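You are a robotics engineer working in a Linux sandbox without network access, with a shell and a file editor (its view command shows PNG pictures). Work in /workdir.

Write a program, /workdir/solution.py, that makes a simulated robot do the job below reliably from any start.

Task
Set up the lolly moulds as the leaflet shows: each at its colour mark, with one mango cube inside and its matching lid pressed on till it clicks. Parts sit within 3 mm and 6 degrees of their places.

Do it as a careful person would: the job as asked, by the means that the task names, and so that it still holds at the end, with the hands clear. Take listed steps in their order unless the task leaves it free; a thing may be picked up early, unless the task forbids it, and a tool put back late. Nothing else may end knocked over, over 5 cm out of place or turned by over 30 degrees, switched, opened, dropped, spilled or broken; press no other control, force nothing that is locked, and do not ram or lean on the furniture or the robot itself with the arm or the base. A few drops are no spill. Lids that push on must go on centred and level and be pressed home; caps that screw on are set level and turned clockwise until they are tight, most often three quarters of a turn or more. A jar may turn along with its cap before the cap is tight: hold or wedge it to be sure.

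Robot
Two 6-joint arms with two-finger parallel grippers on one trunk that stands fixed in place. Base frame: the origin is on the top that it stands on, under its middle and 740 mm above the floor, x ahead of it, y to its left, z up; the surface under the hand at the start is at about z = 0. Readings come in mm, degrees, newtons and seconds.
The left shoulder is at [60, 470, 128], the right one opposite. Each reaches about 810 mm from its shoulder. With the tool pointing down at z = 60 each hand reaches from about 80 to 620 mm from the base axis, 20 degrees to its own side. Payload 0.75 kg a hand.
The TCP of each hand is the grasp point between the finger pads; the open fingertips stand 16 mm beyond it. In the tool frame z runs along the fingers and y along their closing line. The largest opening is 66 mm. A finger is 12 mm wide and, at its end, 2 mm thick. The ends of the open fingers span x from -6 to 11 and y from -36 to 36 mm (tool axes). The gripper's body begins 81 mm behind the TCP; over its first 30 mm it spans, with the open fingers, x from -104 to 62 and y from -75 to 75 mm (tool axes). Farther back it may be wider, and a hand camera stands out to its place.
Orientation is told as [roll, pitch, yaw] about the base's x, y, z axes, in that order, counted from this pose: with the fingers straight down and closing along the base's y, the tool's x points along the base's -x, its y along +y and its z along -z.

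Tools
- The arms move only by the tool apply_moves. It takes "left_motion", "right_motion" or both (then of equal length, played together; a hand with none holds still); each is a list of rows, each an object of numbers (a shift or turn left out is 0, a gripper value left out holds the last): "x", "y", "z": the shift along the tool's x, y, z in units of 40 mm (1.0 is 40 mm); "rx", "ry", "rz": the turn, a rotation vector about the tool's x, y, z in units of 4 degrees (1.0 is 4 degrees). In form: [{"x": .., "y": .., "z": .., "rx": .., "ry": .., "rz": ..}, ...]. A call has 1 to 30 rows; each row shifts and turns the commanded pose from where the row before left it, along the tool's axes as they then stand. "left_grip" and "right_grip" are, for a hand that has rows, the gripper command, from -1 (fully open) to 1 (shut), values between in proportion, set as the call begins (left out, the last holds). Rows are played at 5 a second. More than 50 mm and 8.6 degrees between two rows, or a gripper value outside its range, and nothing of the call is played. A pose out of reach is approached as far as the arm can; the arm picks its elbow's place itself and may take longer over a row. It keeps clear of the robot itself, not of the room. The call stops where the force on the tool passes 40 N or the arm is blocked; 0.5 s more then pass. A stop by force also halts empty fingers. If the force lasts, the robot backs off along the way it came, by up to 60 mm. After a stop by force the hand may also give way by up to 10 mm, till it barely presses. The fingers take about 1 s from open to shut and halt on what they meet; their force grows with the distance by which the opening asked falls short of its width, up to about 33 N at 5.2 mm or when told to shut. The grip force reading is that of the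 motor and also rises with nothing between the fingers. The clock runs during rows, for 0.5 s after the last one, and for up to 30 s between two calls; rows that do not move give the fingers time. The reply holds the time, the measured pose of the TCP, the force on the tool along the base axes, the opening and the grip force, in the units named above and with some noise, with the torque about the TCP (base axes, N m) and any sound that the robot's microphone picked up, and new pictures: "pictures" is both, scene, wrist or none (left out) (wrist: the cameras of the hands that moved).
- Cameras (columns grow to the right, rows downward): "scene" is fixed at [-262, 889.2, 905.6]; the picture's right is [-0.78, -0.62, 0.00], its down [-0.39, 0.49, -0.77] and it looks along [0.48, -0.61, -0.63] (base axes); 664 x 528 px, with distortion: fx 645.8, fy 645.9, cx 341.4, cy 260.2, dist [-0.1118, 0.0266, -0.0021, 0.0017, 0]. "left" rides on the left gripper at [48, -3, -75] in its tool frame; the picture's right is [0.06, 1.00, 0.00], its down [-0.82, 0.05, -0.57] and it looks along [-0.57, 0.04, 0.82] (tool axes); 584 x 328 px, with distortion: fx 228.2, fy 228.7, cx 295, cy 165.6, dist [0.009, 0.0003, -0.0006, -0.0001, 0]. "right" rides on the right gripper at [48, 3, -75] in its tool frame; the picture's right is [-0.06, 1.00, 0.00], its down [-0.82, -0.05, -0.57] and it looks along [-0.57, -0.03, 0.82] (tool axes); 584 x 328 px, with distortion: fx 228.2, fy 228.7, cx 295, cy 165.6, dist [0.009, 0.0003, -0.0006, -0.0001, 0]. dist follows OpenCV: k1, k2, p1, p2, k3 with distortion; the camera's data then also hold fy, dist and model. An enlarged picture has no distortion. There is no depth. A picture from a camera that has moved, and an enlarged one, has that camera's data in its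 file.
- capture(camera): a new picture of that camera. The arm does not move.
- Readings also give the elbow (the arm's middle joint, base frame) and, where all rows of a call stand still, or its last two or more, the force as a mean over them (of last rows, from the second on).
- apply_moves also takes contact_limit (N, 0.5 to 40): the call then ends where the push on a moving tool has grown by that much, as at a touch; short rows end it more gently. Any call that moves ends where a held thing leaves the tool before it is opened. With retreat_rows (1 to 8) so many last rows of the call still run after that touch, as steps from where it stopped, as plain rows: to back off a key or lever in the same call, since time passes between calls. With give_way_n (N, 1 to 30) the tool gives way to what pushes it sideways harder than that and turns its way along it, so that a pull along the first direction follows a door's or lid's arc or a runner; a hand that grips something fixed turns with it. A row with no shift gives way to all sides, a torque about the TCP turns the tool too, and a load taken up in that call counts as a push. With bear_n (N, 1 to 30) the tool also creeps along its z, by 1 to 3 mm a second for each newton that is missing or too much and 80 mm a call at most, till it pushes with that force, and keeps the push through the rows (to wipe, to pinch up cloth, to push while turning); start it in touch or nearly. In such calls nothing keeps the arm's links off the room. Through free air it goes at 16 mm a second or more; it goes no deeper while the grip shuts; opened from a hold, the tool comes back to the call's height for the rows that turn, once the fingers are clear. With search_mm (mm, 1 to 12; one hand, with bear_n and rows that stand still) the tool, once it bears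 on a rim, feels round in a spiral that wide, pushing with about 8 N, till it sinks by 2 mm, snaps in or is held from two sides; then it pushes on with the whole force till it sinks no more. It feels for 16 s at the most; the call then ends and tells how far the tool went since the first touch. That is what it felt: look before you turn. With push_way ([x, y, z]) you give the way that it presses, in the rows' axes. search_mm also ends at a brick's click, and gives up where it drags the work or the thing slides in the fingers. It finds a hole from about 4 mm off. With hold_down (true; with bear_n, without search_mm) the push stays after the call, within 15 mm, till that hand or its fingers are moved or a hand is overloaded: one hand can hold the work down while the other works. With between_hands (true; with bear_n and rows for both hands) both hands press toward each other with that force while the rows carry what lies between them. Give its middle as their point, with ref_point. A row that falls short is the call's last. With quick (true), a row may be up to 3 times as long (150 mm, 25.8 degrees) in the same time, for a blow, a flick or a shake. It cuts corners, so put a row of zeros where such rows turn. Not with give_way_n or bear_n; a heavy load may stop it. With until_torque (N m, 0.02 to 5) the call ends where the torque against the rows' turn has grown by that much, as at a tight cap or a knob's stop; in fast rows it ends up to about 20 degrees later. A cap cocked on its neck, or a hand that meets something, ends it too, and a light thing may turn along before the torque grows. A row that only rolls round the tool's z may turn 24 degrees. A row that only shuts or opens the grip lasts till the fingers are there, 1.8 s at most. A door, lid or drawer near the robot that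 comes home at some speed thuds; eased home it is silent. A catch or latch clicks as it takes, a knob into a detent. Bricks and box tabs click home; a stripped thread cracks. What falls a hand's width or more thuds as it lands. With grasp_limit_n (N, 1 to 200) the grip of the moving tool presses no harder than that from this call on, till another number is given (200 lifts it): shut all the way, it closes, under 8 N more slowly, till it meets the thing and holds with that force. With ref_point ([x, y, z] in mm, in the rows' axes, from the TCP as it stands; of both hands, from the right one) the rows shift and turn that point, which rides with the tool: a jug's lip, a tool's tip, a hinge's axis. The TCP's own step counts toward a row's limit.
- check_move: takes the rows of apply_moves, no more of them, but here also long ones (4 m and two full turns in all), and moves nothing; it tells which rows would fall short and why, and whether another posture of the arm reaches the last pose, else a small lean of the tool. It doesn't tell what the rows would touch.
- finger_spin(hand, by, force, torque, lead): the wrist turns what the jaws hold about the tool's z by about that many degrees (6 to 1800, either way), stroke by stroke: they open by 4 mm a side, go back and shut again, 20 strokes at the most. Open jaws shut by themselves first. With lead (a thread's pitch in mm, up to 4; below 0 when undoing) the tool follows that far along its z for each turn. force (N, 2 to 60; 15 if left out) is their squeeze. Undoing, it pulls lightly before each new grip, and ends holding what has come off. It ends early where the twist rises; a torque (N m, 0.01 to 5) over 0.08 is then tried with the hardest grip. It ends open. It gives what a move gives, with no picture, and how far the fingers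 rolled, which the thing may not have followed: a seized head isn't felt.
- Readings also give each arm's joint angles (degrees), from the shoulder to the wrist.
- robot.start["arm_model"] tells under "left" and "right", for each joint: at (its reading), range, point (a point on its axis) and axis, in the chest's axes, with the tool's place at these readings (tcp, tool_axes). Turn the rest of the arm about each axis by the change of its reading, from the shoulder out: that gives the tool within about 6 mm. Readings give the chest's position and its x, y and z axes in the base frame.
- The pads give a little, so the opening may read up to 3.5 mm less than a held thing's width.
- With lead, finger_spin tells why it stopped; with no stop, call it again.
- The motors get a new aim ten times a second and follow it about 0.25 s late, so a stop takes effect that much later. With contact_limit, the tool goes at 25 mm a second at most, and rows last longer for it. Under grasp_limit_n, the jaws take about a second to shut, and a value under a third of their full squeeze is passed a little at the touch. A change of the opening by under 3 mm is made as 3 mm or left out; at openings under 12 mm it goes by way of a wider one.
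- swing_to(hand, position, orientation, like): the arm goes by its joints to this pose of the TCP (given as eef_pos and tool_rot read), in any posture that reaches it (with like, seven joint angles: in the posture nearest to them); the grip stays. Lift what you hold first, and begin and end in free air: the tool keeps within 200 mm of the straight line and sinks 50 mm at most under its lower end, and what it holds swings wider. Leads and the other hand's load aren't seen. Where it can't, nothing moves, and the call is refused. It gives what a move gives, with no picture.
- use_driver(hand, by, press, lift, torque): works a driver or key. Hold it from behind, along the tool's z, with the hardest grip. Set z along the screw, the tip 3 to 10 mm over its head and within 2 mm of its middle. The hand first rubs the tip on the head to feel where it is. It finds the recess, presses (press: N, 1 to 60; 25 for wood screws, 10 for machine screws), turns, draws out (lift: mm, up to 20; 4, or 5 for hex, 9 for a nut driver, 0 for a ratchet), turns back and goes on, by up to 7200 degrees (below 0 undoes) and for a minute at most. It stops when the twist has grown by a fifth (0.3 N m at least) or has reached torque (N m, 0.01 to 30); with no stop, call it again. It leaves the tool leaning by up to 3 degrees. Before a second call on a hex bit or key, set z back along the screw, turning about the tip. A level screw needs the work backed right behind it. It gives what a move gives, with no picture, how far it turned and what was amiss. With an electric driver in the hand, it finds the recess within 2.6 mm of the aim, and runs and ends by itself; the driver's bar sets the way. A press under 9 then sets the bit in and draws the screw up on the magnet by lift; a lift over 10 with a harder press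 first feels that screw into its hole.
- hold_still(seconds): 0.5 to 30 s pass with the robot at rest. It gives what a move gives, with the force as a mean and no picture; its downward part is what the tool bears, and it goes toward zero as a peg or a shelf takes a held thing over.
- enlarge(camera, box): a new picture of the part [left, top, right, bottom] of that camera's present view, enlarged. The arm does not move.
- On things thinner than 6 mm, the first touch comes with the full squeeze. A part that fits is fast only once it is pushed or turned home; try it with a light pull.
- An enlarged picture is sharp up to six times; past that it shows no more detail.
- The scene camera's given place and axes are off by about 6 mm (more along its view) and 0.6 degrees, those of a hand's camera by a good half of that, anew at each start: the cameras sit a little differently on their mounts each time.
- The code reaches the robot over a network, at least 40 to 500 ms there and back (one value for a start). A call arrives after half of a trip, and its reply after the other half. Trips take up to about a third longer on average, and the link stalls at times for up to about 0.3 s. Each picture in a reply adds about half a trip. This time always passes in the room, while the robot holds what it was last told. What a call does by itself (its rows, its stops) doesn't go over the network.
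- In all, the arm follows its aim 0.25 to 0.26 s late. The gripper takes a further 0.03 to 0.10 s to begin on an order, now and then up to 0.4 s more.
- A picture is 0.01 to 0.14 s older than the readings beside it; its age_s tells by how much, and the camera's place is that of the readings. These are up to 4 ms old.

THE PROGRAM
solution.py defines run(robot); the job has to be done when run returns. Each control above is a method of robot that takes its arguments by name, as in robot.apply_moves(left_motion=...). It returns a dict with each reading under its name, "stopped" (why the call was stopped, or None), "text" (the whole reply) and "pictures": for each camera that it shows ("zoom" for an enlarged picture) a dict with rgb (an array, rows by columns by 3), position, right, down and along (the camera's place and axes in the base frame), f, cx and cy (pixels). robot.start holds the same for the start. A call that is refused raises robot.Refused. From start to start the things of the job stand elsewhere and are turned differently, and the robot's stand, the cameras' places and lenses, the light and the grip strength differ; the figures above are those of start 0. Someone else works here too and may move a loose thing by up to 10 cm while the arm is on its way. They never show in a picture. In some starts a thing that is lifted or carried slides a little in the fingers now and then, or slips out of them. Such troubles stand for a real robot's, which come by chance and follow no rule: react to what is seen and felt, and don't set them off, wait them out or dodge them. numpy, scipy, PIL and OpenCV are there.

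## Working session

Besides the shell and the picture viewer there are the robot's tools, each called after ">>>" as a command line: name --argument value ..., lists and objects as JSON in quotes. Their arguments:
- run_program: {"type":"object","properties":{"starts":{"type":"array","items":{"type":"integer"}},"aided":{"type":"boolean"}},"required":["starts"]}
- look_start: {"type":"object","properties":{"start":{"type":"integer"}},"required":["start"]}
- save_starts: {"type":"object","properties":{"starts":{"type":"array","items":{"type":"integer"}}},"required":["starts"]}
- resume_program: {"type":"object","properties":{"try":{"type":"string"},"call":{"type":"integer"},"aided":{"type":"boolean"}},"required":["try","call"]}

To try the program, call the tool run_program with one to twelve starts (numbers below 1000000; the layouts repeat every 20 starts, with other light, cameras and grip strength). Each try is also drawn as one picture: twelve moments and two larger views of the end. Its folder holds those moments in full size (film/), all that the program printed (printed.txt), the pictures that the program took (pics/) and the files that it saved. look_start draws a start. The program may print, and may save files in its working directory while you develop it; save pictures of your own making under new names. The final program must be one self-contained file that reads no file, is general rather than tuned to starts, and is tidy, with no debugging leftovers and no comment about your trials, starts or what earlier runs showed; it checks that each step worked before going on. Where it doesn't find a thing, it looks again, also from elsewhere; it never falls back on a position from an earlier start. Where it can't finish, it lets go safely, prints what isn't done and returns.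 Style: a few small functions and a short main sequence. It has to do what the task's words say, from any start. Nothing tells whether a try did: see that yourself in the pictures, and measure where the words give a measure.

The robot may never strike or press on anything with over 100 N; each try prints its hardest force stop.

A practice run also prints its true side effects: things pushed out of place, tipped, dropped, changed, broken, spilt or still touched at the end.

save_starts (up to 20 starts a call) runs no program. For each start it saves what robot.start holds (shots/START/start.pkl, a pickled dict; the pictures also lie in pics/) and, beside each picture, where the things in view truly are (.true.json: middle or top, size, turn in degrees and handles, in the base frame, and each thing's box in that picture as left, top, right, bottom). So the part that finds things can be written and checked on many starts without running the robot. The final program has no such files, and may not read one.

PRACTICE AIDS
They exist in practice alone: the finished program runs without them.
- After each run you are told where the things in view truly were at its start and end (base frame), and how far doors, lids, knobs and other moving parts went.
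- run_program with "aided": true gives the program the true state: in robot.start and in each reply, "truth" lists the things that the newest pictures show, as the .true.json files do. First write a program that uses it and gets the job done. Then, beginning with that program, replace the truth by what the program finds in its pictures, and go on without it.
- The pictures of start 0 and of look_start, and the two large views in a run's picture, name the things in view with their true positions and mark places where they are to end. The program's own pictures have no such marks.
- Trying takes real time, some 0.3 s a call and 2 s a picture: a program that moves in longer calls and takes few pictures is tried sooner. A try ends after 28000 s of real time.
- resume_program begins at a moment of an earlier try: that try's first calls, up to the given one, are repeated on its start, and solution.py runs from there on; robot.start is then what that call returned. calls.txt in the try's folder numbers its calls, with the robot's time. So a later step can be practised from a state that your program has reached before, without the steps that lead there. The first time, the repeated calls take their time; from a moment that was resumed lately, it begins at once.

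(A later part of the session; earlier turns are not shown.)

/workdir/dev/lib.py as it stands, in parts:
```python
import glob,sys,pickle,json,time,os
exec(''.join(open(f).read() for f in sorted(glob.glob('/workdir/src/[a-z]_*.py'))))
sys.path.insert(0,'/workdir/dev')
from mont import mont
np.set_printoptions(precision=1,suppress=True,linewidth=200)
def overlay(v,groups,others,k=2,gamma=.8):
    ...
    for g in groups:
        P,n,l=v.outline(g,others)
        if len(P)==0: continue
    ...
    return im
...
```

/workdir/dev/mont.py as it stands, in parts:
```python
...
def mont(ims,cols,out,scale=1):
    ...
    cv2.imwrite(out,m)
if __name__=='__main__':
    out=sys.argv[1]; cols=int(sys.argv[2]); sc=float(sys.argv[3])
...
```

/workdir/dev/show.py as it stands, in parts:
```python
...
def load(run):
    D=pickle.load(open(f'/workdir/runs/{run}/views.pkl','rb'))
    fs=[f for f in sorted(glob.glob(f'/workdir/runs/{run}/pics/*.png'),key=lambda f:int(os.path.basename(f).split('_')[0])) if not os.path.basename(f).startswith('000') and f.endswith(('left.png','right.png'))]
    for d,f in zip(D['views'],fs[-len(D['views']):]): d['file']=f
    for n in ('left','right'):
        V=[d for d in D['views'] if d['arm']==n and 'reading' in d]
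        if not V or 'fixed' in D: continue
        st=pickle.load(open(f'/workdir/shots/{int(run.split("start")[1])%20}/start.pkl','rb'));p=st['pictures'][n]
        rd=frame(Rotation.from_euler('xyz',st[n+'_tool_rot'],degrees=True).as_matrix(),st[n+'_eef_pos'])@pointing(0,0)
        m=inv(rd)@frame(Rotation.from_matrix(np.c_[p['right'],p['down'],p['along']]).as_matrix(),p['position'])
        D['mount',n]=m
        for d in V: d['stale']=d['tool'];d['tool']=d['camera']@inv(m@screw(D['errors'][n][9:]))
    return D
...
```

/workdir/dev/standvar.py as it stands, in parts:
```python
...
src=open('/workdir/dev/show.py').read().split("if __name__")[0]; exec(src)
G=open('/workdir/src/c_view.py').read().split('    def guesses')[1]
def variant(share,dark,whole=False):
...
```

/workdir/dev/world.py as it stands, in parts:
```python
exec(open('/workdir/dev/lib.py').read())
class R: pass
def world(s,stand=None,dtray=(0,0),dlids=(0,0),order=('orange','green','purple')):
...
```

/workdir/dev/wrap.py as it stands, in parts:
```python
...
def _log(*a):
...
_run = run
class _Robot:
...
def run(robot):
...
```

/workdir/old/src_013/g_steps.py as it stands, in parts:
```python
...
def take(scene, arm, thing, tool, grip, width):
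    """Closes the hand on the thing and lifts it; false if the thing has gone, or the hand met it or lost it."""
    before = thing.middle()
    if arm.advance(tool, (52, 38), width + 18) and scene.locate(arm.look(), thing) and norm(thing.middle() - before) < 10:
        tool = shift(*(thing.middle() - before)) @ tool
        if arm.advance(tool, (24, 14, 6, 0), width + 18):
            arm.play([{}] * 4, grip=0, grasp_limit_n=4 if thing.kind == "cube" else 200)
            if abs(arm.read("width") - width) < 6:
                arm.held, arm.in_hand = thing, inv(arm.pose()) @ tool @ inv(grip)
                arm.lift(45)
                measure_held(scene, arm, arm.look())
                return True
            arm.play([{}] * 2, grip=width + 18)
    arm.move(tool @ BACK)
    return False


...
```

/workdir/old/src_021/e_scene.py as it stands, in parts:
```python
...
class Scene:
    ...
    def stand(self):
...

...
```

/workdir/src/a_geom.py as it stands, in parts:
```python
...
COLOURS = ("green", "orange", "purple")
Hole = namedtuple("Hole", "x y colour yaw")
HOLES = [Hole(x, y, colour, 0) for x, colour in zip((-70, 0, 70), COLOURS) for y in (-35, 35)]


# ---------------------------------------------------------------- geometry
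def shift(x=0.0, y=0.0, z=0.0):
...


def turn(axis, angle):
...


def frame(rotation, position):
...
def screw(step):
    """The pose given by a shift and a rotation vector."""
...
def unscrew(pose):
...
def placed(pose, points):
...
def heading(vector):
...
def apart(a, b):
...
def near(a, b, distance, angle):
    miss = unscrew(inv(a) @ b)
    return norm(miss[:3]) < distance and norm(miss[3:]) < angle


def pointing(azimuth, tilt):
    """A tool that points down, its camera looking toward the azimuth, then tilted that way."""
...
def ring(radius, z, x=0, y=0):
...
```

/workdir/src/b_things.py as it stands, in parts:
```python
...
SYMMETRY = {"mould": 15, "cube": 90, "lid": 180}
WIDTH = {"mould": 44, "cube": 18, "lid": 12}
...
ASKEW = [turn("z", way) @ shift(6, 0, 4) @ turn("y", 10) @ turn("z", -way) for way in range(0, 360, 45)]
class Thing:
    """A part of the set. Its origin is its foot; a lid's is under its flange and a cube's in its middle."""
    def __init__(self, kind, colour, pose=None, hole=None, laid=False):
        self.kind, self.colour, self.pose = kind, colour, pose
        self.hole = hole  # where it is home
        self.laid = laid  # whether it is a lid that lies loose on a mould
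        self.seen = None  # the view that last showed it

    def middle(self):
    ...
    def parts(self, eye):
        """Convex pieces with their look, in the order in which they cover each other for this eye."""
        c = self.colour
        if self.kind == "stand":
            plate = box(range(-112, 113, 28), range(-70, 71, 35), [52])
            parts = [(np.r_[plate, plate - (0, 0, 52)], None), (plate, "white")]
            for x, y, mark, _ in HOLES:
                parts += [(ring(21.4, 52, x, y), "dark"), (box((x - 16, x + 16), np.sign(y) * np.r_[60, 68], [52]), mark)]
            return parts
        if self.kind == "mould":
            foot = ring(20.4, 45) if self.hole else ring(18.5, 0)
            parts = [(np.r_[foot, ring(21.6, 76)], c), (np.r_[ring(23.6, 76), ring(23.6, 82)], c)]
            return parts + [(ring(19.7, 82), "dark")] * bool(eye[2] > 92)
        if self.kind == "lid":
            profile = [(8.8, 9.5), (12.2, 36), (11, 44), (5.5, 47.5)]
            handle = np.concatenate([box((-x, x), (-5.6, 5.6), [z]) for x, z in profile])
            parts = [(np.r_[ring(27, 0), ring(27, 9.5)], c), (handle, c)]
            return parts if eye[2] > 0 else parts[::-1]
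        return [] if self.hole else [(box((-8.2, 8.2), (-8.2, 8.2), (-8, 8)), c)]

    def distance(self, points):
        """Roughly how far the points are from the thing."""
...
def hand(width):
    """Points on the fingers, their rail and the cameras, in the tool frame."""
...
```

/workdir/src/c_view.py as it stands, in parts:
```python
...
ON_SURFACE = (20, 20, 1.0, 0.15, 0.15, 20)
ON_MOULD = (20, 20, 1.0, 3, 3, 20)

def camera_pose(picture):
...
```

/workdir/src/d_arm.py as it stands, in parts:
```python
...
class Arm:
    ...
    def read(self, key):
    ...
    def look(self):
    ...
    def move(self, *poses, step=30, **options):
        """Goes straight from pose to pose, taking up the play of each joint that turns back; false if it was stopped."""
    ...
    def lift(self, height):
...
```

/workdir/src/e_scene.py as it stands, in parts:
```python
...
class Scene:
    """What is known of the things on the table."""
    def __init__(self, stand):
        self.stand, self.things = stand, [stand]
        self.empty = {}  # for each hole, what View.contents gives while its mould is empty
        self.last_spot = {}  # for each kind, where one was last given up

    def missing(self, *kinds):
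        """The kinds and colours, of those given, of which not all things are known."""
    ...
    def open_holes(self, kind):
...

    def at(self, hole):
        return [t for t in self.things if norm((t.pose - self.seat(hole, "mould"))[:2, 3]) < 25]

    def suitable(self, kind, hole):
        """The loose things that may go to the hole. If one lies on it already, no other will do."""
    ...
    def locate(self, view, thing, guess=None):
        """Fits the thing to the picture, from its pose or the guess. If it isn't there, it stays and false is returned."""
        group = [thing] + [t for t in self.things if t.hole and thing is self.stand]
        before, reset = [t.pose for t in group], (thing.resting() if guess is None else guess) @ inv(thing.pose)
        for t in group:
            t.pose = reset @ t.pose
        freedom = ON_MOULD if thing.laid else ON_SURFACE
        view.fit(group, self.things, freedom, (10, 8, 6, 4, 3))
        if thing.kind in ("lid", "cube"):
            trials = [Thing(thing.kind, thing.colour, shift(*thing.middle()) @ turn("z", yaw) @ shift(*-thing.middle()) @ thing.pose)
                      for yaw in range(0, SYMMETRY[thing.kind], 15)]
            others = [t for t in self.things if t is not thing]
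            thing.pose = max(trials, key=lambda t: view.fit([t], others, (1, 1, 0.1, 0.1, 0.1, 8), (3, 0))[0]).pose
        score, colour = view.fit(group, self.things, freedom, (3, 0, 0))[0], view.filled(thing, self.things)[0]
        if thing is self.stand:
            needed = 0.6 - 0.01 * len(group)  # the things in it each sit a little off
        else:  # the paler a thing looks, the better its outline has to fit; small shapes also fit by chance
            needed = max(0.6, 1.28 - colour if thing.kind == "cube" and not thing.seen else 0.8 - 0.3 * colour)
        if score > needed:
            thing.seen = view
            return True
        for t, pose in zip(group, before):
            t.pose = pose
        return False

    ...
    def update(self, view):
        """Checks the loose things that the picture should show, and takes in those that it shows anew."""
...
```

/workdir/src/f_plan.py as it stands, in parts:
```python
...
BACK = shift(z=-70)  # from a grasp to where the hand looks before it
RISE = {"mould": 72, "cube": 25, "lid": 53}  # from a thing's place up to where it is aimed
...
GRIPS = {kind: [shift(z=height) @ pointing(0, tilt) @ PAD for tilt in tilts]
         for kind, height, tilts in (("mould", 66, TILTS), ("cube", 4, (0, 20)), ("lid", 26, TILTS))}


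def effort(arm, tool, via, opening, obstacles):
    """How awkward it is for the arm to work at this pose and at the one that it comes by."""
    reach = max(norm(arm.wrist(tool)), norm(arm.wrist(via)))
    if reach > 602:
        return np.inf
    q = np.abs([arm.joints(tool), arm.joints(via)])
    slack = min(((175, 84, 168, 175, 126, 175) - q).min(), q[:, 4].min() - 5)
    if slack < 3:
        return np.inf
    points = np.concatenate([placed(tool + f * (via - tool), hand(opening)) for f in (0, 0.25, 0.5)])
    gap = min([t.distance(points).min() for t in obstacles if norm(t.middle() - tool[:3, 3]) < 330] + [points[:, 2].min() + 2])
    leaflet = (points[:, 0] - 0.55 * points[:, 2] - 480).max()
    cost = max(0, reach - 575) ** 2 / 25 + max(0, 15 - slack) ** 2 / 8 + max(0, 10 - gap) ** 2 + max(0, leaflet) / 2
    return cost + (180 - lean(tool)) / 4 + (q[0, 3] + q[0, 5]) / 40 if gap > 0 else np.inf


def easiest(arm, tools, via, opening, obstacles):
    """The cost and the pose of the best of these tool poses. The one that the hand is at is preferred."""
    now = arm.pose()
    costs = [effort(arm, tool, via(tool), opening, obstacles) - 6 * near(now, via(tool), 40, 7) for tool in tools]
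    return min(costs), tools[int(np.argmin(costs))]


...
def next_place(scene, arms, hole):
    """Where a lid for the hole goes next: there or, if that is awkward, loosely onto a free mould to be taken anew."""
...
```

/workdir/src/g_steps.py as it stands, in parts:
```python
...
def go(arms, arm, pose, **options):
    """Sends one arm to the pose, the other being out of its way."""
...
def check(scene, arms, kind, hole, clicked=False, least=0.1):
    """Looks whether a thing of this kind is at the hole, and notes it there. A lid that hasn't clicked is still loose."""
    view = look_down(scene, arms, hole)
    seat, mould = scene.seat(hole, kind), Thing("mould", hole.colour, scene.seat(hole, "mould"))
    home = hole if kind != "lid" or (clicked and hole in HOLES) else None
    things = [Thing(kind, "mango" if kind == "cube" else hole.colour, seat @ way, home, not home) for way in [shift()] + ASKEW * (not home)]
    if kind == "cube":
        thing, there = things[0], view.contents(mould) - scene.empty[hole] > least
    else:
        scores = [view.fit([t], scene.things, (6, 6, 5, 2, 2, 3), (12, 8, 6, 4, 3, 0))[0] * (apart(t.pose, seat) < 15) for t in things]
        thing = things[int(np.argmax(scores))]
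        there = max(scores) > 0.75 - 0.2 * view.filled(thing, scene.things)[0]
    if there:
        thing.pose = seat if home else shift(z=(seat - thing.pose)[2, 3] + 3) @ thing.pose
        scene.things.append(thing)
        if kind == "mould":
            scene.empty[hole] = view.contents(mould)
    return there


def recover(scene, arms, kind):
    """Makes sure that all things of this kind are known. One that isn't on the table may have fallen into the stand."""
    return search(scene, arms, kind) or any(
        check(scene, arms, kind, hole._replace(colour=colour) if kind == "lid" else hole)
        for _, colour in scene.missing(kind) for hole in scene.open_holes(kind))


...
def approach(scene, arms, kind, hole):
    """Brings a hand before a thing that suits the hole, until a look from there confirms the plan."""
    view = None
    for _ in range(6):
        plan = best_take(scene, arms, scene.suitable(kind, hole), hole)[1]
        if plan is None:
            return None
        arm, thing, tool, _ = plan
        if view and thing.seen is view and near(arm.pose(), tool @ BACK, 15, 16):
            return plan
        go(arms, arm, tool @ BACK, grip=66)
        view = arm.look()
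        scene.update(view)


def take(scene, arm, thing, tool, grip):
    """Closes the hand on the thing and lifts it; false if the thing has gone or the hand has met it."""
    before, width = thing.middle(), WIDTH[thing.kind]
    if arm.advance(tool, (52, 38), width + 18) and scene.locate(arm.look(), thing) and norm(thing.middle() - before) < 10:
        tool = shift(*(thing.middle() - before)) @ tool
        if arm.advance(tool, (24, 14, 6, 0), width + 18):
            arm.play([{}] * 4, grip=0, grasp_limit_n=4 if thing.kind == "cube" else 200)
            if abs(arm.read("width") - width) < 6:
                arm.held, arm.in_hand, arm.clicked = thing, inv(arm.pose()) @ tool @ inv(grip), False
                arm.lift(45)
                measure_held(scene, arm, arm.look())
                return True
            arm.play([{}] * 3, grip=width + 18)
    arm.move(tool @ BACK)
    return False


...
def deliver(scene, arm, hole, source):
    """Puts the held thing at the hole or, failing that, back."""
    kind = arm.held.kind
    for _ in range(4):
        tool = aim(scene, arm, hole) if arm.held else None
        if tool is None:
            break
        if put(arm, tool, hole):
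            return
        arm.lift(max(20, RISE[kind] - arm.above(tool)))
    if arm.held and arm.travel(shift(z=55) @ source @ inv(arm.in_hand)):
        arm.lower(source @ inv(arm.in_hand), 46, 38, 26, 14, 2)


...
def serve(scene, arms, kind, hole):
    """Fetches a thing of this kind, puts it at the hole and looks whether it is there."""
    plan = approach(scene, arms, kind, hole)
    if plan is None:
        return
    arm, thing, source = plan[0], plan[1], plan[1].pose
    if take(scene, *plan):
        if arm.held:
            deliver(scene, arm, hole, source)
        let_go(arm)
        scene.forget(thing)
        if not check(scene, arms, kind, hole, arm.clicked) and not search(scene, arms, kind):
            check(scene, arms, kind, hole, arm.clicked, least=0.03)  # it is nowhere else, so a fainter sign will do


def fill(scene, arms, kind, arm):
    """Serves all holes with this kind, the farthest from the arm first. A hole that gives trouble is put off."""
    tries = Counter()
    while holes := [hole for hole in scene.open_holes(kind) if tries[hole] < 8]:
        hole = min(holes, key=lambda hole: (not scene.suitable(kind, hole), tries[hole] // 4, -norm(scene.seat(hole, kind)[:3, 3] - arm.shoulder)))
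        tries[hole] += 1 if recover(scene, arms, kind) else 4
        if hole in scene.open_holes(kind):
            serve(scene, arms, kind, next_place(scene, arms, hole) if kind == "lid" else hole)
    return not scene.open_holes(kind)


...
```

View /tmp/z.png

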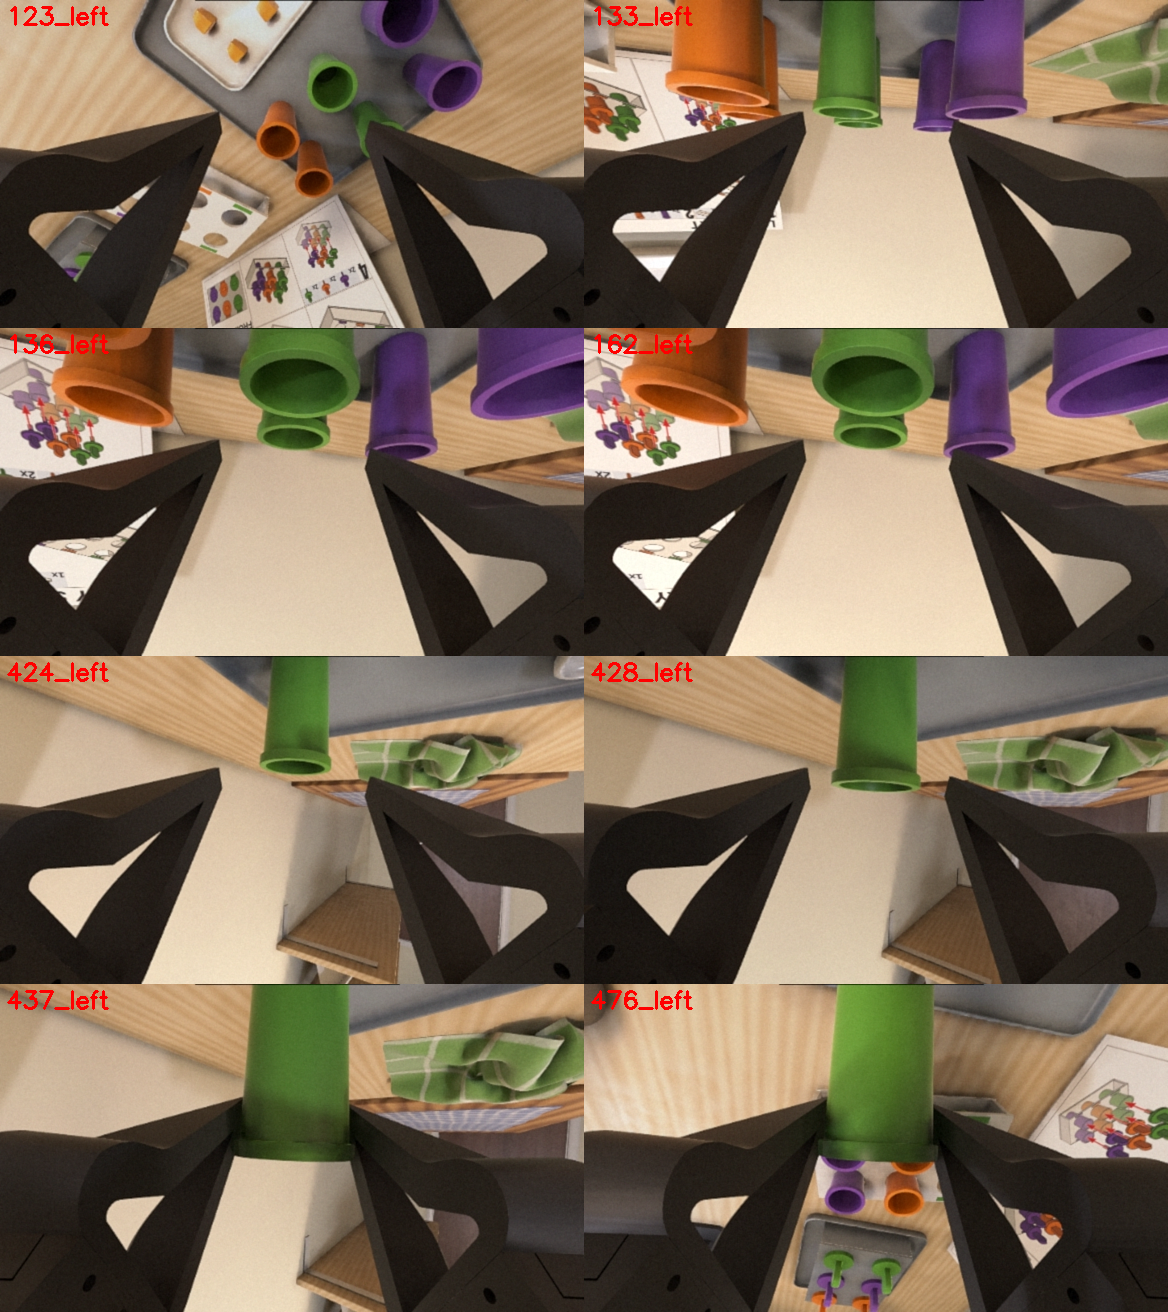

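>>> save_starts --starts '[311]'

```text
shots/311: start.pkl, pics/000_scene.true.json, pics/000_right.true.json, pics/000_left.true.json
```

```bash
cd /workdir && cat > dev/replay.py <<'E'
# replays the pictures of a run through the program; moves are taken as commanded
import glob,sys,pickle,json,time,os
SRC=os.environ.get('SRC','/workdir/src')
exec(''.join(open(f).read() for f in sorted(glob.glob(SRC+'/[a-z]_*.py'))))
sys.path.insert(0,'/workdir/dev')
from mont import mont
class End(Exception): pass
class Mock:
    class Refused(Exception): pass
    def __init__(s,run,upto):
        n=int(run.split('start')[1]);s.start=pickle.load(open(f'/workdir/shots/{n}/start.pkl','rb'));s.r={k:v for k,v in s.start.items() if k!='pictures'};s.r['stopped']=None;s.r['text']=''
        s.fs=sorted([f for f in glob.glob(f'/workdir/runs/{run}/pics/*.json') if not os.path.basename(f).startswith('000')],key=lambda f:int(os.path.basename(f).split('_')[0]))[:upto];s.i=0
    def pose(s,n): return frame(Rotation.from_euler('xyz',s.r[n+'_tool_rot'],degrees=True).as_matrix(),s.r[n+'_eef_pos'])@pointing(0,0)
    def set(s,n,P):
        P=P@inv(pointing(0,0));s.r=dict(s.r);s.r[n+'_eef_pos']=P[:3,3];s.r[n+'_tool_rot']=Rotation.from_matrix(P[:3,:3]).as_euler('xyz',degrees=True)
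    def apply_moves(s,**k):
        for n in ('left','right'):
            if n+'_motion' in k:
                P=s.pose(n)
                for r in k[n+'_motion']: P=P@screw(np.array([r.get(a,0) for a in ('x','y','z','rx','ry','rz')])*([40]*3+[4]*3))
                s.set(n,P)
        return s.r
    def hold_still(s,**k): return s.r
    def capture(s,camera):
        if s.i>=len(s.fs): raise End
        f=s.fs[s.i];s.i+=1;assert camera in f,(camera,f,s.i)
        p=json.load(open(f));p['rgb']=np.ascontiguousarray(cv2.imread(f[:-4]+'png')[...,::-1])
        a=_S[camera];P=camera_pose(p)@inv(a.mount);_log('   replay',os.path.basename(f),'off',round(apart(P,s.pose(camera))));s.set(camera,P)
        return dict(s.r,pictures={camera:p})
os.makedirs('/tmp/rp',exist_ok=True);os.chdir('/tmp/rp')
exec(open('/workdir/dev/wrap.py').read())
def replay(run,upto):
    try: _run(_Robot(Mock(run,upto)))
    except End: pass
if __name__=='__main__': replay(sys.argv[1],int(sys.argv[2]))
E
sleep 20; ls shots/311; timeout 500 python3 dev/replay.py 028_start311 36; grep -v "^\[[0-9]*\]   [lr] n" /tmp/rp/log.txt | sed -n '42,200p' | cut -c1-400
```

```text
pics
start.pkl
[64] look 19 left <[395.4 -18.1 176. ] az79 t45>
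[64] adjust 19 5.4 [ 377.1 -109.6    0.    -0.    -0.  -170.5]
[68]    replay 089_left.json off 2
[68] look 20 left <[327.  -22.8 176.9] az-62 t50>
[68] adjust 20 5.4 [ 377.  -109.5    0.    -0.    -0.  -170.5]
[68] calibrate (wstand@[ 377. -110.   26.]) -> True
[72]    replay 094_right.json off 5
[72] look 21 right <[ 337.2 -169.7  226.8] az47 t1>
[72] update +gmould@[461. 194.  44.] +omould@[453.  99.  44.]
[75]    replay 098_right.json off 2
[75] look 22 right <[ 463.8 -176.3  228.6] az36 t1>
[78]    replay 101_right.json off 3
[78] look 23 right <[310.4 -34.  229.6] az60 t0>
[78] update +gmould@[377. 189.  44.] +omould@[381. 109.  44.] +pmould@[458. 274.  44.] +pmould@[373. 270.  44.]
[81]    replay 105_right.json off 3
[81] look 24 right <[392.8 -95.1 229.9] az49 t0>
[81] update +mcube@[245. 126.  16.] +mcube@[242. 182.  16.]
[84]    replay 108_right.json off 4
[84] look 25 right <[ 198.6 -171.2  230.2] az65 t0>
[84] update +mcube@[288. 131.  16.] +mcube@[286. 187.  16.]
[87]    replay 112_right.json off 5
[87] look 26 right <[200.5   0.5 227.7] az73 t0>
[87] update +mcube@[242. 237.  16.] +mcube@[284. 239.  16.]
[90]    replay 115_right.json off 5
[90] look 27 right <[ 331.  -339.9  228.7] az25 t1>
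[90] update +glid@[ 415. -357.   58.] +glid@[ 324. -351.   59.] +olid@[ 404. -517.   57.] +plid@[ 410. -437.   58.] +plid@[ 319. -431.   59.]
[93]    replay 119_right.json off 3
[93] look 28 right <[ 471.4 -339.1  226.8] az18 t1>
[97]    replay 123_left.json off 3
[97] look 29 left <[336.1 171.7 230.3] az-47 t0>
[101]    replay 128_right.json off 2
[101] look 30 right <[ 200.6 -336.1  228.5] az43 t0>
[101] update +olid@[ 315. -511.   57.]
[101] search lid looks 11 -> True
[105]    replay 133_left.json off 11
[105] look 31 left <[323.  188.6 115.9] az6 t57>
[105] update -gmould@[377. 189.  44.] +gmould@[408. 178.  45.]
[108]    replay 136_left.json off 5
[108] look 32 left <[405.9 177.1 122.8] az14 t49>
[111]    replay 139_left.json off 10
[111] look 33 left <[406.4 180.6 122.1] az14 t49>
[114]    replay 142_left.json off 1
[114] look 34 left <[406.  181.6 122.9] az14 t49>
[117]    replay 146_left.json off 1
[117] look 35 left <[406.2 181.1 124.8] az14 t49>
```

```bash
cd /workdir && grep -v "^\[[0-9]*\]   [lr] n" runs/029_start311/log.txt | sed -n '18,60p' | cut -c1-250; cat > /tmp/r.py <<'E'
exec(open('/workdir/dev/replay.py').read().replace("if __name__=='__main__'","if 0"))
from mont import mont
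exec(open('/workdir/dev/lib.py').read().split("np.set_printoptions")[1].split('\n',1)[1])
V=[]
_u=Scene.update
def upd(self,v):
    import copy
    b=[Thing(t.kind,t.colour,t.pose,t.hole,t.laid) for t in self.things];_u(self,v);V.append((v,b,[Thing(t.kind,t.colour,t.pose,t.hole,t.laid) for t in self.things]))
Scene.update=upd
replay('028_start311',34)
pickle.dump([(dict(picture=v.picture,camera=v.camera,fingers=v.fingers),[(t.kind,t.colour,t.pose) for t in b],[(t.kind,t.colour,t.pose) for t in a]) for v,b,a in V],open('/tmp/V.pkl','wb'))
ims=[]
for v,b,a in V[-3:-1]:
    ims+=[overlay(v,[[t] for t in T],T,2) for T in (b,a)]
mont(ims,2,'/tmp/z.png',.8)
print(_S['left'].errors,_S['right'].errors)
D=pickle.load(open('/workdir/runs/029_start311/views.pkl','rb'));print(D['errors'])
E
python3 /tmp/r.py
```

```text
[58] look 17 left <[311.   -9.8 172.8] az8 t10>
[58] adjust 17 4.6 [ 377.2 -109.2    0.    -0.    -0.  -170.5]
[61] look 18 left <[348.6 -20.9 173.8] az79 t14>
[61] adjust 18 4.7 [ 377.3 -109.4    0.    -0.    -0.  -170.5]
[64] look 19 left <[394.5 -19.3 176.5] az79 t45>
[64] adjust 19 4.7 [ 377.4 -109.5    0.    -0.    -0.  -170.5]
[68] look 20 left <[327.4 -22.3 176.8] az-61 t50>
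[68] adjust 20 4.6 [ 377.4 -109.4    0.    -0.    -0.  -170.5]
[68] calibrate (wstand@[ 377. -109.   26.]) -> True
[72] look 21 right <[ 337.  -168.2  227.4] az47 t1>
[72] update +gmould@[461. 194.  44.] +omould@[453.  99.  44.]
[75] look 22 right <[ 465.6 -176.8  229.2] az36 t0>
[75] update +omould@[378. 109.  44.]
[78] look 23 right <[312.5 -35.  230.4] az60 t0>
[78] update +gmould@[377. 189.  44.] +pmould@[458. 275.  44.] +pmould@[373. 270.  44.]
[81] look 24 right <[390.5 -94.3 230.1] az49 t0>
[81] update +mcube@[246. 126.  16.] +mcube@[242. 181.  16.]
[84] look 25 right <[ 199.  -172.2  229.7] az65 t0>
[84] update +mcube@[289. 131.  16.] +mcube@[286. 187.  16.]
[87] look 26 right <[201.2   1.7 227.7] az73 t0>
[87] update +mcube@[242. 238.  16.] +mcube@[284. 240.  16.]
[90] look 27 right <[ 332.1 -340.5  226.9] az25 t1>
[90] update +glid@[ 415. -357.   58.] +glid@[ 325. -351.   58.] +olid@[ 405. -518.   57.] +plid@[ 410. -437.   58.] +plid@[ 319. -431.   59.]
[93] look 28 right <[ 470.4 -340.6  227.2] az18 t0>
[97] look 29 left <[335.4 171.9 230.7] az-47 t0>
[101] look 30 right <[ 200.6 -335.4  227.9] az43 t1>
[101] update +olid@[ 315. -510.   57.]
[101] search lid looks 11 -> True
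[105] look 31 left <[323.  185.  114.1] az9 t57>
[105] update ~omould@[381. 107.  45.][ 2.6 -2.7  1.4]
[108] look 32 left <[315.9 169.8 117.3] az15 t56>
[108] approach (mould H-70,35,g,0) -> (left gmould@[377. 188.  45.] <[372.9 187.2  77.5] az11 t56> <[-4.4  0.  73.8] az-0 t56>)
[112] look 33 left <[342.6 181.4  98.9] az11 t56>
[120] look 34 left <[372.3 184.9 121.6] az11 t56>
[120] held True moved in tool axes [ 0.1  0.6 -0.4] [ 0.  -0.1 -0. ]
[120] take (left gmould@[376. 187.  89.] <[372.9 187.2  77.5] az11 t56> <[-4.4  0.  73.8] az-0 t56>) -> True
[123] look 35 left <[312.    6.6 193.9] az-50 t0>
[123] stand True [-0.1 -0.1  0.3] 0.14
[123] held True moved in tool axes [ 0.2  0.  -0.3] [ 0.  -0.1 -0.2]
[124] aim (left H-70,35,g,0) -> <[ 448.9 -130.8   81.1] az-51 t56>
[135] put (left <[ 448.9 -130.8   81.1] az-51 t56> H-70,35,g,0) -> True
[138] let_go (left) -> None
[142] look 36 right <[ 454.7 -139.3  163.3] az-50 t31>
[-1.4  0.5 -0.6  0.4 -2.1 -0.4 -0.2  0.  -0.1  1.1  1.3 -2.9 -0.4 -0.2 -0.2] [-1.6 -0.4  0.5  0.6  2.2  0.3  0.2 -0.1 -0.1  0.2 -2.5  3.4 -0.2  0.   0. ]
{'left': array([-1.4,  0.5, -0.7,  0.4, -2.1, -0.4, -0.2,  0.1, -0. ,  1.2,  1.3, -2.9, -0.4, -0.2, -0.2]), 'right': array([-1.7, -0.3,  0.4,  0.6,  2.1,  0.3,  0.2, -0. , -0. ,  0.1, -2.4,  3.5, -0.1,  0. ,  0. ])}
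```

View /tmp/z.png

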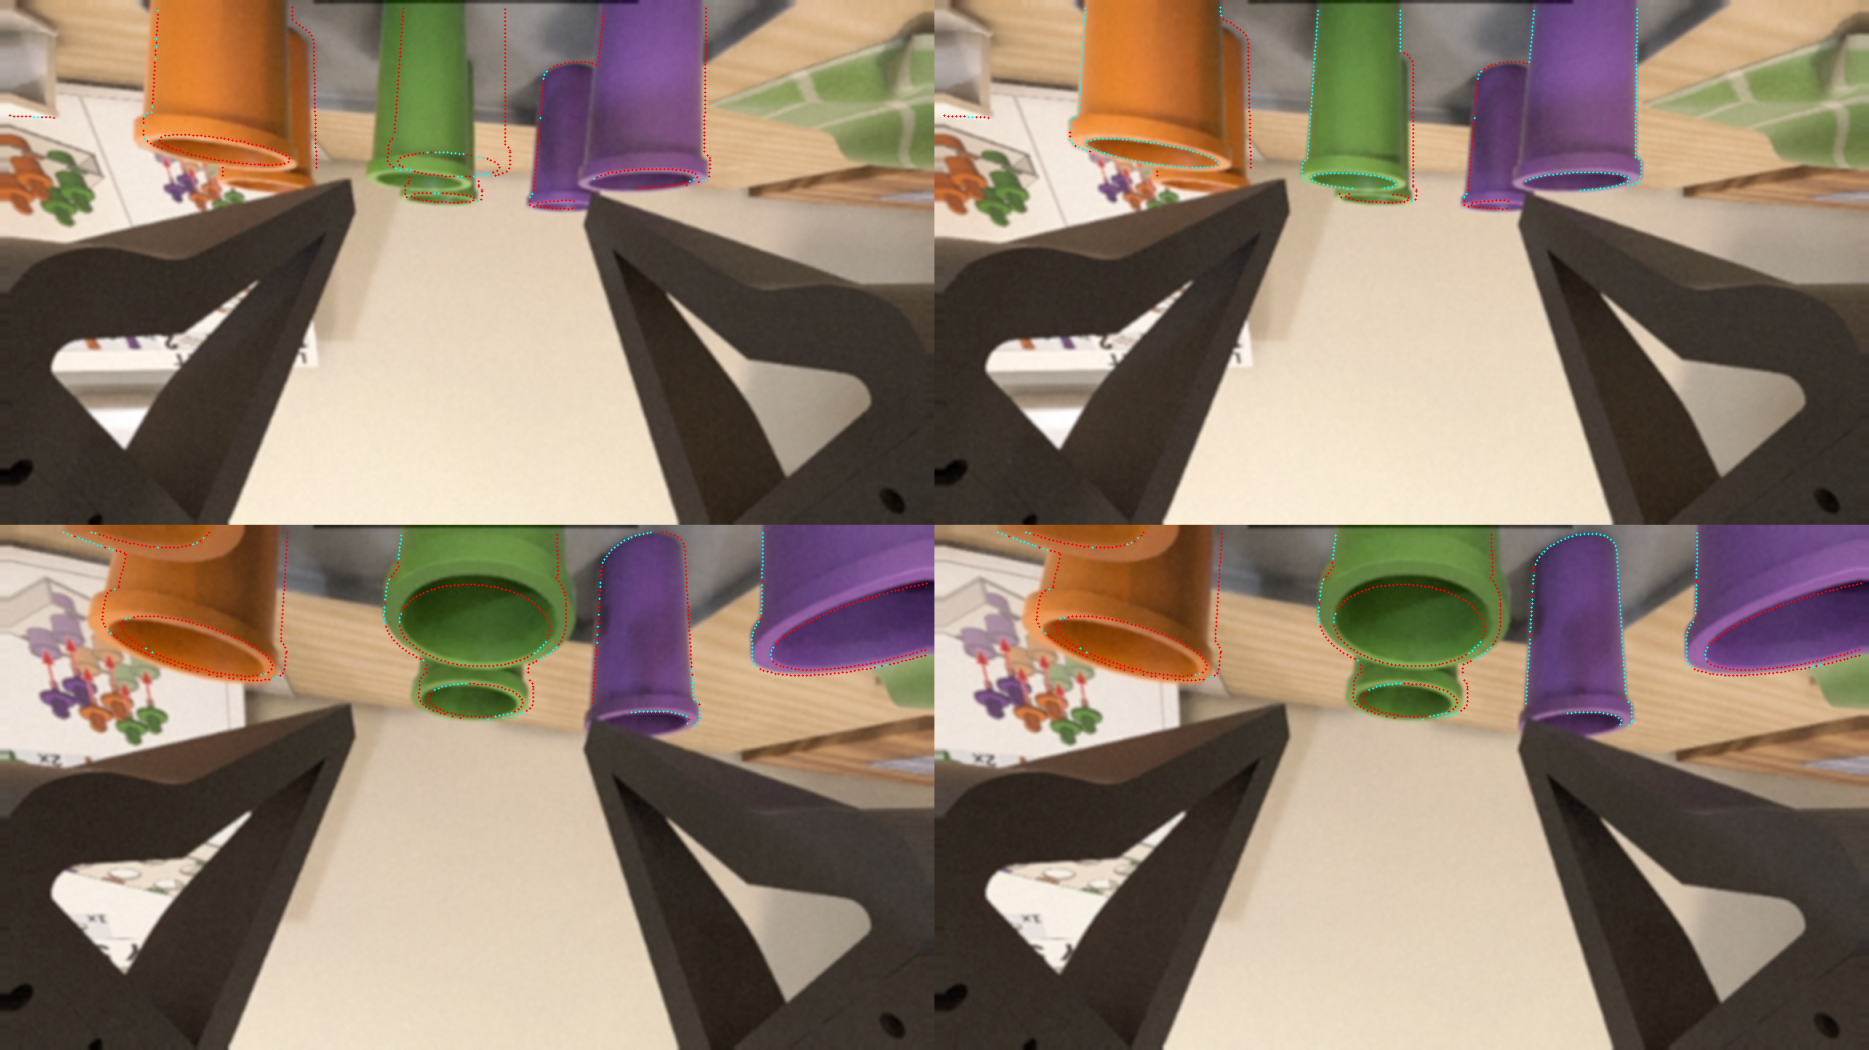

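```bash
cd /workdir && cat > /tmp/r.py <<'E'
exec(open('/workdir/dev/world.py').read())
for s in range(20):
    sc,arms=world(s)
    f=lambda k:np.array([t.pose[:2,3] for t in sc.things if t.kind==k])
    S=sc.stand.pose[:2,3];C=f('cube');L=f('lid')
    print(s,S,round(heading(sc.stand.pose[:,0])),len(f('mould')),len(C),'cubes',C.mean(0),'d',C.mean(0)-S,'lids',L.mean(0),'d',L.mean(0)-S)
E
python3 /tmp/r.py; grep -h "update.*-.mould\|update.*~.mould@[^~]*\[ *-\?[0-9][0-9]\." runs/02[67]*/log.txt | cut -c1-150 | head -30
```

```text
0 [348.  36.] -126 6 6 cubes [271. 330.] d [-77. 294.] lids [ 357.4 -284.7] d [   9.4 -320.7]
1 [352.   3.] 162 6 6 cubes [271. 330.] d [-81. 327.] lids [ 369.8 -285.5] d [  17.8 -288.5]
2 [354.   0.] 15 6 6 cubes [260.7 297.5] d [-93.3 297.5] lids [ 363. -330.] d [   9. -330.]
3 [337. -68.] 3 6 6 cubes [271. 230.] d [-66. 298.] lids [ 368.2 -377.3] d [  31.2 -309.3]
4 [377. -56.] -159 6 6 cubes [271. 230.] d [-106.  286.] lids [ 376.9 -384.6] d [  -0.1 -328.6]
5 [326. -56.] -3 6 6 cubes [266.7 242. ] d [-59.3 298. ] lids [ 378.1 -354.1] d [  52.1 -298.1]
6 [ 274. -114.] -149 6 6 cubes [207.3 176. ] d [-66.7 290. ] lids [ 300.4 -445.8] d [  26.4 -331.8]
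7 [357. -18.] -5 6 6 cubes [269.7 296. ] d [-87.3 314. ] lids [ 372. -340.] d [  15. -322.]
8 [375.  45.] 81 6 6 cubes [271. 330.] d [-104.  285.] lids [ 364.6 -282.6] d [ -10.4 -327.6]
9 [367. -72.] -87 6 6 cubes [257. 243.] d [-110.  315.] lids [ 374.1 -358.1] d [   7.1 -286.1]
10 [347. -76.] -10 6 6 cubes [271. 280.] d [-76. 356.] lids [ 357.1 -348.1] d [  10.1 -272.1]
11 [ 378. -102.] -169 6 6 cubes [259.3 185.5] d [-118.7  287.5] lids [ 372.8 -427.2] d [  -5.2 -325.2]
12 [381.   7.] 17 6 6 cubes [266.7 340.5] d [-114.3  333.5] lids [ 350.8 -287.2] d [ -30.2 -294.2]
13 [ 280. -102.] 133 6 3 cubes [228. 230.] d [-52. 332.] lids [ 299.8 -398.5] d [  19.8 -296.5]
14 [390.  37.] -95 6 6 cubes [271. 330.] d [-119.  293.] lids [ 361.4 -292.3] d [ -28.6 -329.3]
15 [412. -20.] 96 6 6 cubes [271. 280.] d [-141.  300.] lids [ 371.6 -327.5] d [ -40.4 -307.5]
16 [ 362. -119.] -84 6 6 cubes [256.  175.5] d [-106.   294.5] lids [ 359.4 -414.6] d [  -2.6 -295.6]
17 [394. -58.] -79 6 6 cubes [259.7 227. ] d [-134.3  285. ] lids [ 359.1 -376.6] d [ -34.9 -318.6]
18 [325. -12.] 143 6 6 cubes [259.5 327.8] d [-65.5 339.8] lids [ 367. -296.] d [  42. -284.]
19 [273. -72.] -57 6 6 cubes [221. 230.] d [-52. 302.] lids [ 317.6 -371.5] d [  44.6 -299.5]
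[95] update -pmould@[467. 376.  44.] +pmould@[433. 349.  45.]
[240] update -omould@[465. 215.  44.]
[159] update -omould@[471. 205.  44.] +omould@[450. 227.  46.]
```

```bash
cd /workdir && cp -r src old/src_028 && python3 - <<'E'
import re
def sub(f,a,b):
    s=open(f).read();assert s.count(a)==1,(f,a,s.count(a));open(f,'w').write(s.replace(a,b))
sub('src/a_geom.py','''HOLES = [Hole(x, y, colour, 0) for x, colour in zip((-70, 0, 70), COLOURS) for y in (-35, 35)]
''','''HOLES = [Hole(x, y, colour, 0) for x, colour in zip((-70, 0, 70), COLOURS) for y in (-35, 35)]
Plan = namedtuple("Plan", "arm thing tool grip hole")
''')
sub('src/b_things.py','''self.laid = laid  # whether it is a lid that lies loose on a mould''','''self.laid = laid  # whether it waits at a hole to be taken anew''')
sub('src/b_things.py','''if self.hole else ring(18.5, 0)''','''if self.hole or self.laid else ring(18.5, 0)''')
sub('src/c_view.py','ON_MOULD = (20','AT_HOLE = (20')
sub('src/e_scene.py','ON_MOULD if','AT_HOLE if')
sub('src/e_scene.py','''        self.last_spot = {}  # for each kind, where one was last given up
''','''        self.last_spot = {}  # for each kind, where one was last given up
        self.troubles = []  # poses of the tool at which something has not worked
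''')
sub('src/e_scene.py','''    def at(self, hole):''','''    def bare_holes(self, kind):
        return [hole for hole in HOLES if not any(t.kind == kind for t in self.at(hole))]

    def at(self, hole):''')
s=open('src/f_plan.py').read()
i=s.index('def easiest')
s=s[:i]+'''def easiest(scene, arm, tools, via, opening, ignored):
    """The cost and the pose of the best of these tool poses. The one that the hand is at is preferred until it gives trouble."""
    now, obstacles = arm.pose(), [t for t in scene.things if t not in ignored]
    costs = [effort(arm, tool, via(tool), opening, obstacles) - 6 * near(now, via(tool), 40, 7)
             + 12 * sum(near(tool, trouble, 20, 20) for trouble in scene.troubles) for tool in tools]
    return min(costs), tools[int(np.argmin(costs))]


def best_put(scene, arm, thing, in_hand, hole):
    """The cost and the tool's pose with which the held thing is best put at the hole."""
    kind, seat = thing.kind, scene.seat(hole, thing.kind)
    if kind == "cube":
        tools = [shift(*seat[:2, 3], 91 + abs(tilt) / 12) @ pointing(azimuth, tilt) @ shift(*-in_hand[:3, 3])
                 for tilt in TILTS for azimuth in range(0, 360, 15)]
    else:
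        tools = [seat @ turn("z", yaw) @ inv(in_hand) for yaw in range(0, 360, SYMMETRY[kind])]
    return easiest(scene, arm, tools, lambda tool: shift(z=RISE[kind]) @ tool, WIDTH[kind] + 11, [thing, *scene.at(hole)])


def best_take(scene, arms, things, hole):
    """The least cost of bringing one of the things to the hole, and the plan for that."""
    best = np.inf, None
    for arm, grip in product(arms, GRIPS[things[0].kind] if things else []):
        takes = [(*easiest(scene, arm, [thing.pose @ turn("z", yaw) @ grip for yaw in range(0, 360, SYMMETRY[thing.kind])],
                           lambda tool: tool @ BACK, WIDTH[thing.kind] + 18, [thing]), thing) for thing in things]
        cost, tool, thing = min(takes, key=lambda take: take[0])
        if cost - 6 < best[0]:
            cost += best_put(scene, arm, thing, inv(grip), hole)[0]
            if cost < best[0]:
                best = cost, Plan(arm, thing, tool, grip, hole)
    return best


def best_plan(scene, arms, kind, hole):
    """How a thing is brought to the hole or, if that is awkward, to a bare one where it waits for another grip or hand."""
    things = scene.suitable(kind, hole)
    least, plan = best_take(scene, arms, things, hole)
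    for bare, yaw in product(scene.bare_holes(kind), WAITING_YAWS[kind]):
        if least > DETOUR + 8:
            stop = Hole(bare.x, bare.y, hole.colour, yaw)
            onward = DETOUR + best_take(scene, arms, [Thing(kind, hole.colour, scene.seat(stop, kind))], hole)[0]
            cost, first = best_take(scene, arms, things * bool(onward < least), stop)
            if cost + onward < least:
                least, plan = cost + onward, first
    return plan
'''
s=s.replace('''

def effort''','''# The ways in which a thing may wait at a hole on its way to its own, and the cost of that.
WAITING_YAWS = {"mould": [5], "cube": [], "lid": range(5, 180, 15)}
DETOUR = 25


def effort''',1).replace("TILTS))}\n\n#","TILTS))}\n#")
open('src/f_plan.py','w').write(s)
sub('src/a_geom.py','''    miss = unscrew(inv(a) @ b)
    return norm(miss[:3]) < distance and norm(miss[3:]) < angle''','''    return apart(a, b) < distance and norm(unscrew(inv(a) @ b)[3:]) < angle''')
g='src/g_steps.py'
sub(g,'''    home = hole if kind != "lid" or (clicked and hole in HOLES) else None
    things = [Thing(kind, "mango" if kind == "cube" else hole.colour, seat @ way, home, not home) for way in [shift()] + ASKEW * (not home)]
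''','''    home = hole if hole in HOLES and (clicked or kind != "lid") else None
    ways = [shift()] + ASKEW * (kind == "lid" and not home)
    things = [Thing(kind, "mango" if kind == "cube" else hole.colour, seat @ way, home, not home) for way in ways]
''')
sub(g,'''thing.pose = seat if home else shift(z=(seat - thing.pose)[2, 3] + 3) @ thing.pose''','''thing.pose = seat if len(ways) == 1 else shift(z=(seat - thing.pose)[2, 3] + 3) @ thing.pose''')
sub(g,'''        check(scene, arms, kind, hole._replace(colour=colour) if kind == "lid" else hole)
        for _, colour in scene.missing(kind) for hole in scene.open_holes(kind))''','''        check(scene, arms, kind, hole if kind == "cube" else hole._replace(colour=colour))
        for _, colour in scene.missing(kind) for hole in scene.bare_holes(kind))''')
sub(g,'''    view = None
    for _ in range(6):
        plan = best_take(scene, arms, scene.suitable(kind, hole), hole)[1]
        if plan is None:
            return None
        arm, thing, tool, _ = plan
        if view and thing.seen is view and near(arm.pose(), tool @ BACK, 15, 16):
            return plan
        go(arms, arm, tool @ BACK, grip=66)
        view = arm.look()
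        scene.update(view)
''','''    view = None
    for _ in range(6):
        plan = best_plan(scene, arms, kind, hole)
        if plan is None or (view and plan.thing.seen is view and near(plan.arm.pose(), plan.tool @ BACK, 15, 16)):
            return plan
        arrived = go(arms, plan.arm, plan.tool @ BACK, grip=66)
        view = plan.arm.look()
        scene.update(view)
        if not arrived or plan.thing.seen is not view:
            scene.troubles.append(plan.tool)
''')
sub(g,'''                arm.held, arm.in_hand, arm.clicked = thing, inv(arm.pose()) @ tool @ inv(grip), False
''','''                arm.held, arm.in_hand = thing, inv(arm.pose()) @ tool @ inv(grip)
                arm.clicked = thing.laid = False
''')
sub(g,'''    arm.move(tool @ BACK)
    return False''','''    scene.troubles.append(tool)
    arm.move(tool @ BACK)
    return False''')
sub(g,'''            return
        arm.lift(max(20''','''            return
        scene.troubles.append(tool)
        arm.lift(max(20''')
sub(g,'''    arm, thing, source = plan[0], plan[1], plan[1].pose
    if take(scene, *plan):
''','''    arm, thing, tool, grip, hole = plan
    source = thing.pose
    if take(scene, arm, thing, tool, grip):
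''')
sub(g,'''next_place(scene, arms, hole) if kind == "lid" else hole)''','''hole)''')
E
cat > dev/mc.py <<'E'
# Monte Carlo over layouts for the planner alone
exec(open('/workdir/dev/world.py').read())
def layout(seed):
    rng=np.random.default_rng(seed);s=rng.choice([0,1,2,3,4,5,6,7,8,9,10,11,12,14,15,16,17,18,19,6,11,16,3,4,9,17])
    sc,arms=world(int(s));C=np.mean([t.pose[:2,3] for t in sc.things if t.kind=='cube'],0)
    for _ in range(99):
        p=C-(rng.uniform(-145,-50),rng.uniform(283,358));sc.stand.pose=shift(*p)@turn('z',rng.uniform(0,360))
        if p[1]>-135 and all(sc.stand.distance(t.middle()[None])[0]>60 for t in sc.things[1:]): break
    if rng.random()<.6:
        t=rng.choice([t for t in sc.things if t.kind=='mould']);P=t.pose
        for _ in range(99):
            t.pose=turn('z',0)@shift(*placed(turn('z',rng.uniform(0,360)),(rng.uniform(20,100),0,0)))@P
            if all(o.distance((t.middle()*(1,1,0)+(0,0,o.middle()[2]))[None])[0]>28 for o in sc.things if o is not t): break
        else: t.pose=P
    return s,sc,arms
def sim(sc,arms):
    out=[];worst=0
    for kind,arm in (('mould',arms[0]),('cube',arms[0]),('lid',arms[1])):
        out.append('|');tries=Counter()
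        while holes:=[h for h in sc.open_holes(kind) if tries[h]<8]:
            hole=min(holes,key=lambda h:(not sc.suitable(kind,h),tries[h]//4,-norm(sc.seat(h,kind)[:3,3]-arm.shoulder)));tries[hole]+=1
            p=best_plan(sc,arms,kind,hole)
            if p is None: out.append('NONE');tries[hole]+=3;continue
            c=best_take(sc,[p.arm],[p.thing],p.hole)[0];worst=max(worst,c)
            out.append(f"{p.arm.name[0] if p.arm is not arm else ''}{c:.0f}{'>' if p.hole!=hole else ''}");p.thing.pose=sc.seat(p.hole,kind)
            if p.hole==hole: p.thing.hole=hole
        if sc.open_holes(kind): return np.inf,out
    return worst,out
if __name__=='__main__':
  for seed in range(int(sys.argv[1]),int(sys.argv[2])):
    s,sc,arms=layout(seed);t0=time.time();far=max(norm(sc.seat(h,'mould')[:2,3]-arms[0].shoulder[:2]) for h in HOLES)
    w,out=sim(sc,arms)
    print(seed,s,sc.stand.pose[:2,3].round(),f'far {far:.0f} worst {w:.0f} {time.time()-t0:.0f}s',*out,flush=True)
E
export OMP_NUM_THREADS=1; (timeout 540 python3 dev/mc.py 0 100 > /tmp/mc0.txt 2>&1 &) ; timeout 540 python3 dev/mc.py 100 200 > /tmp/mc1.txt 2>&1; cat /tmp/mc?.txt | wc -l; cat /tmp/mc?.txt | awk '{for(i=1;i<=NF;i++) if($i=="worst") w=$(i+1); if (w=="inf"||w>45||$0~/NONE/) print}' | cut -c1-200; cat /tmp/mc?.txt | grep -c "^[^|]*|[^|]*>"
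```

```text
115
25 14 [416.  31.] far 638 worst 55 25s | 20 20 6 8 0 1 | 9 9 4 4 1 1 | 15> l2 15> l8 12> l19 15> l2 43 55
35 2 [362. -56.] far 682 worst 46 8s | 25 18 19 46 10 10 | 11 10 7 5 4 1 | 20 14 7 3 4 3
127 14 [396.  25.] far 636 worst 47 25s | 18 13 6 7 0 1 | 9 7 4 4 1 1 | 8> l17 8> l2 8> l8 47 8> l2 9> l16
12
```

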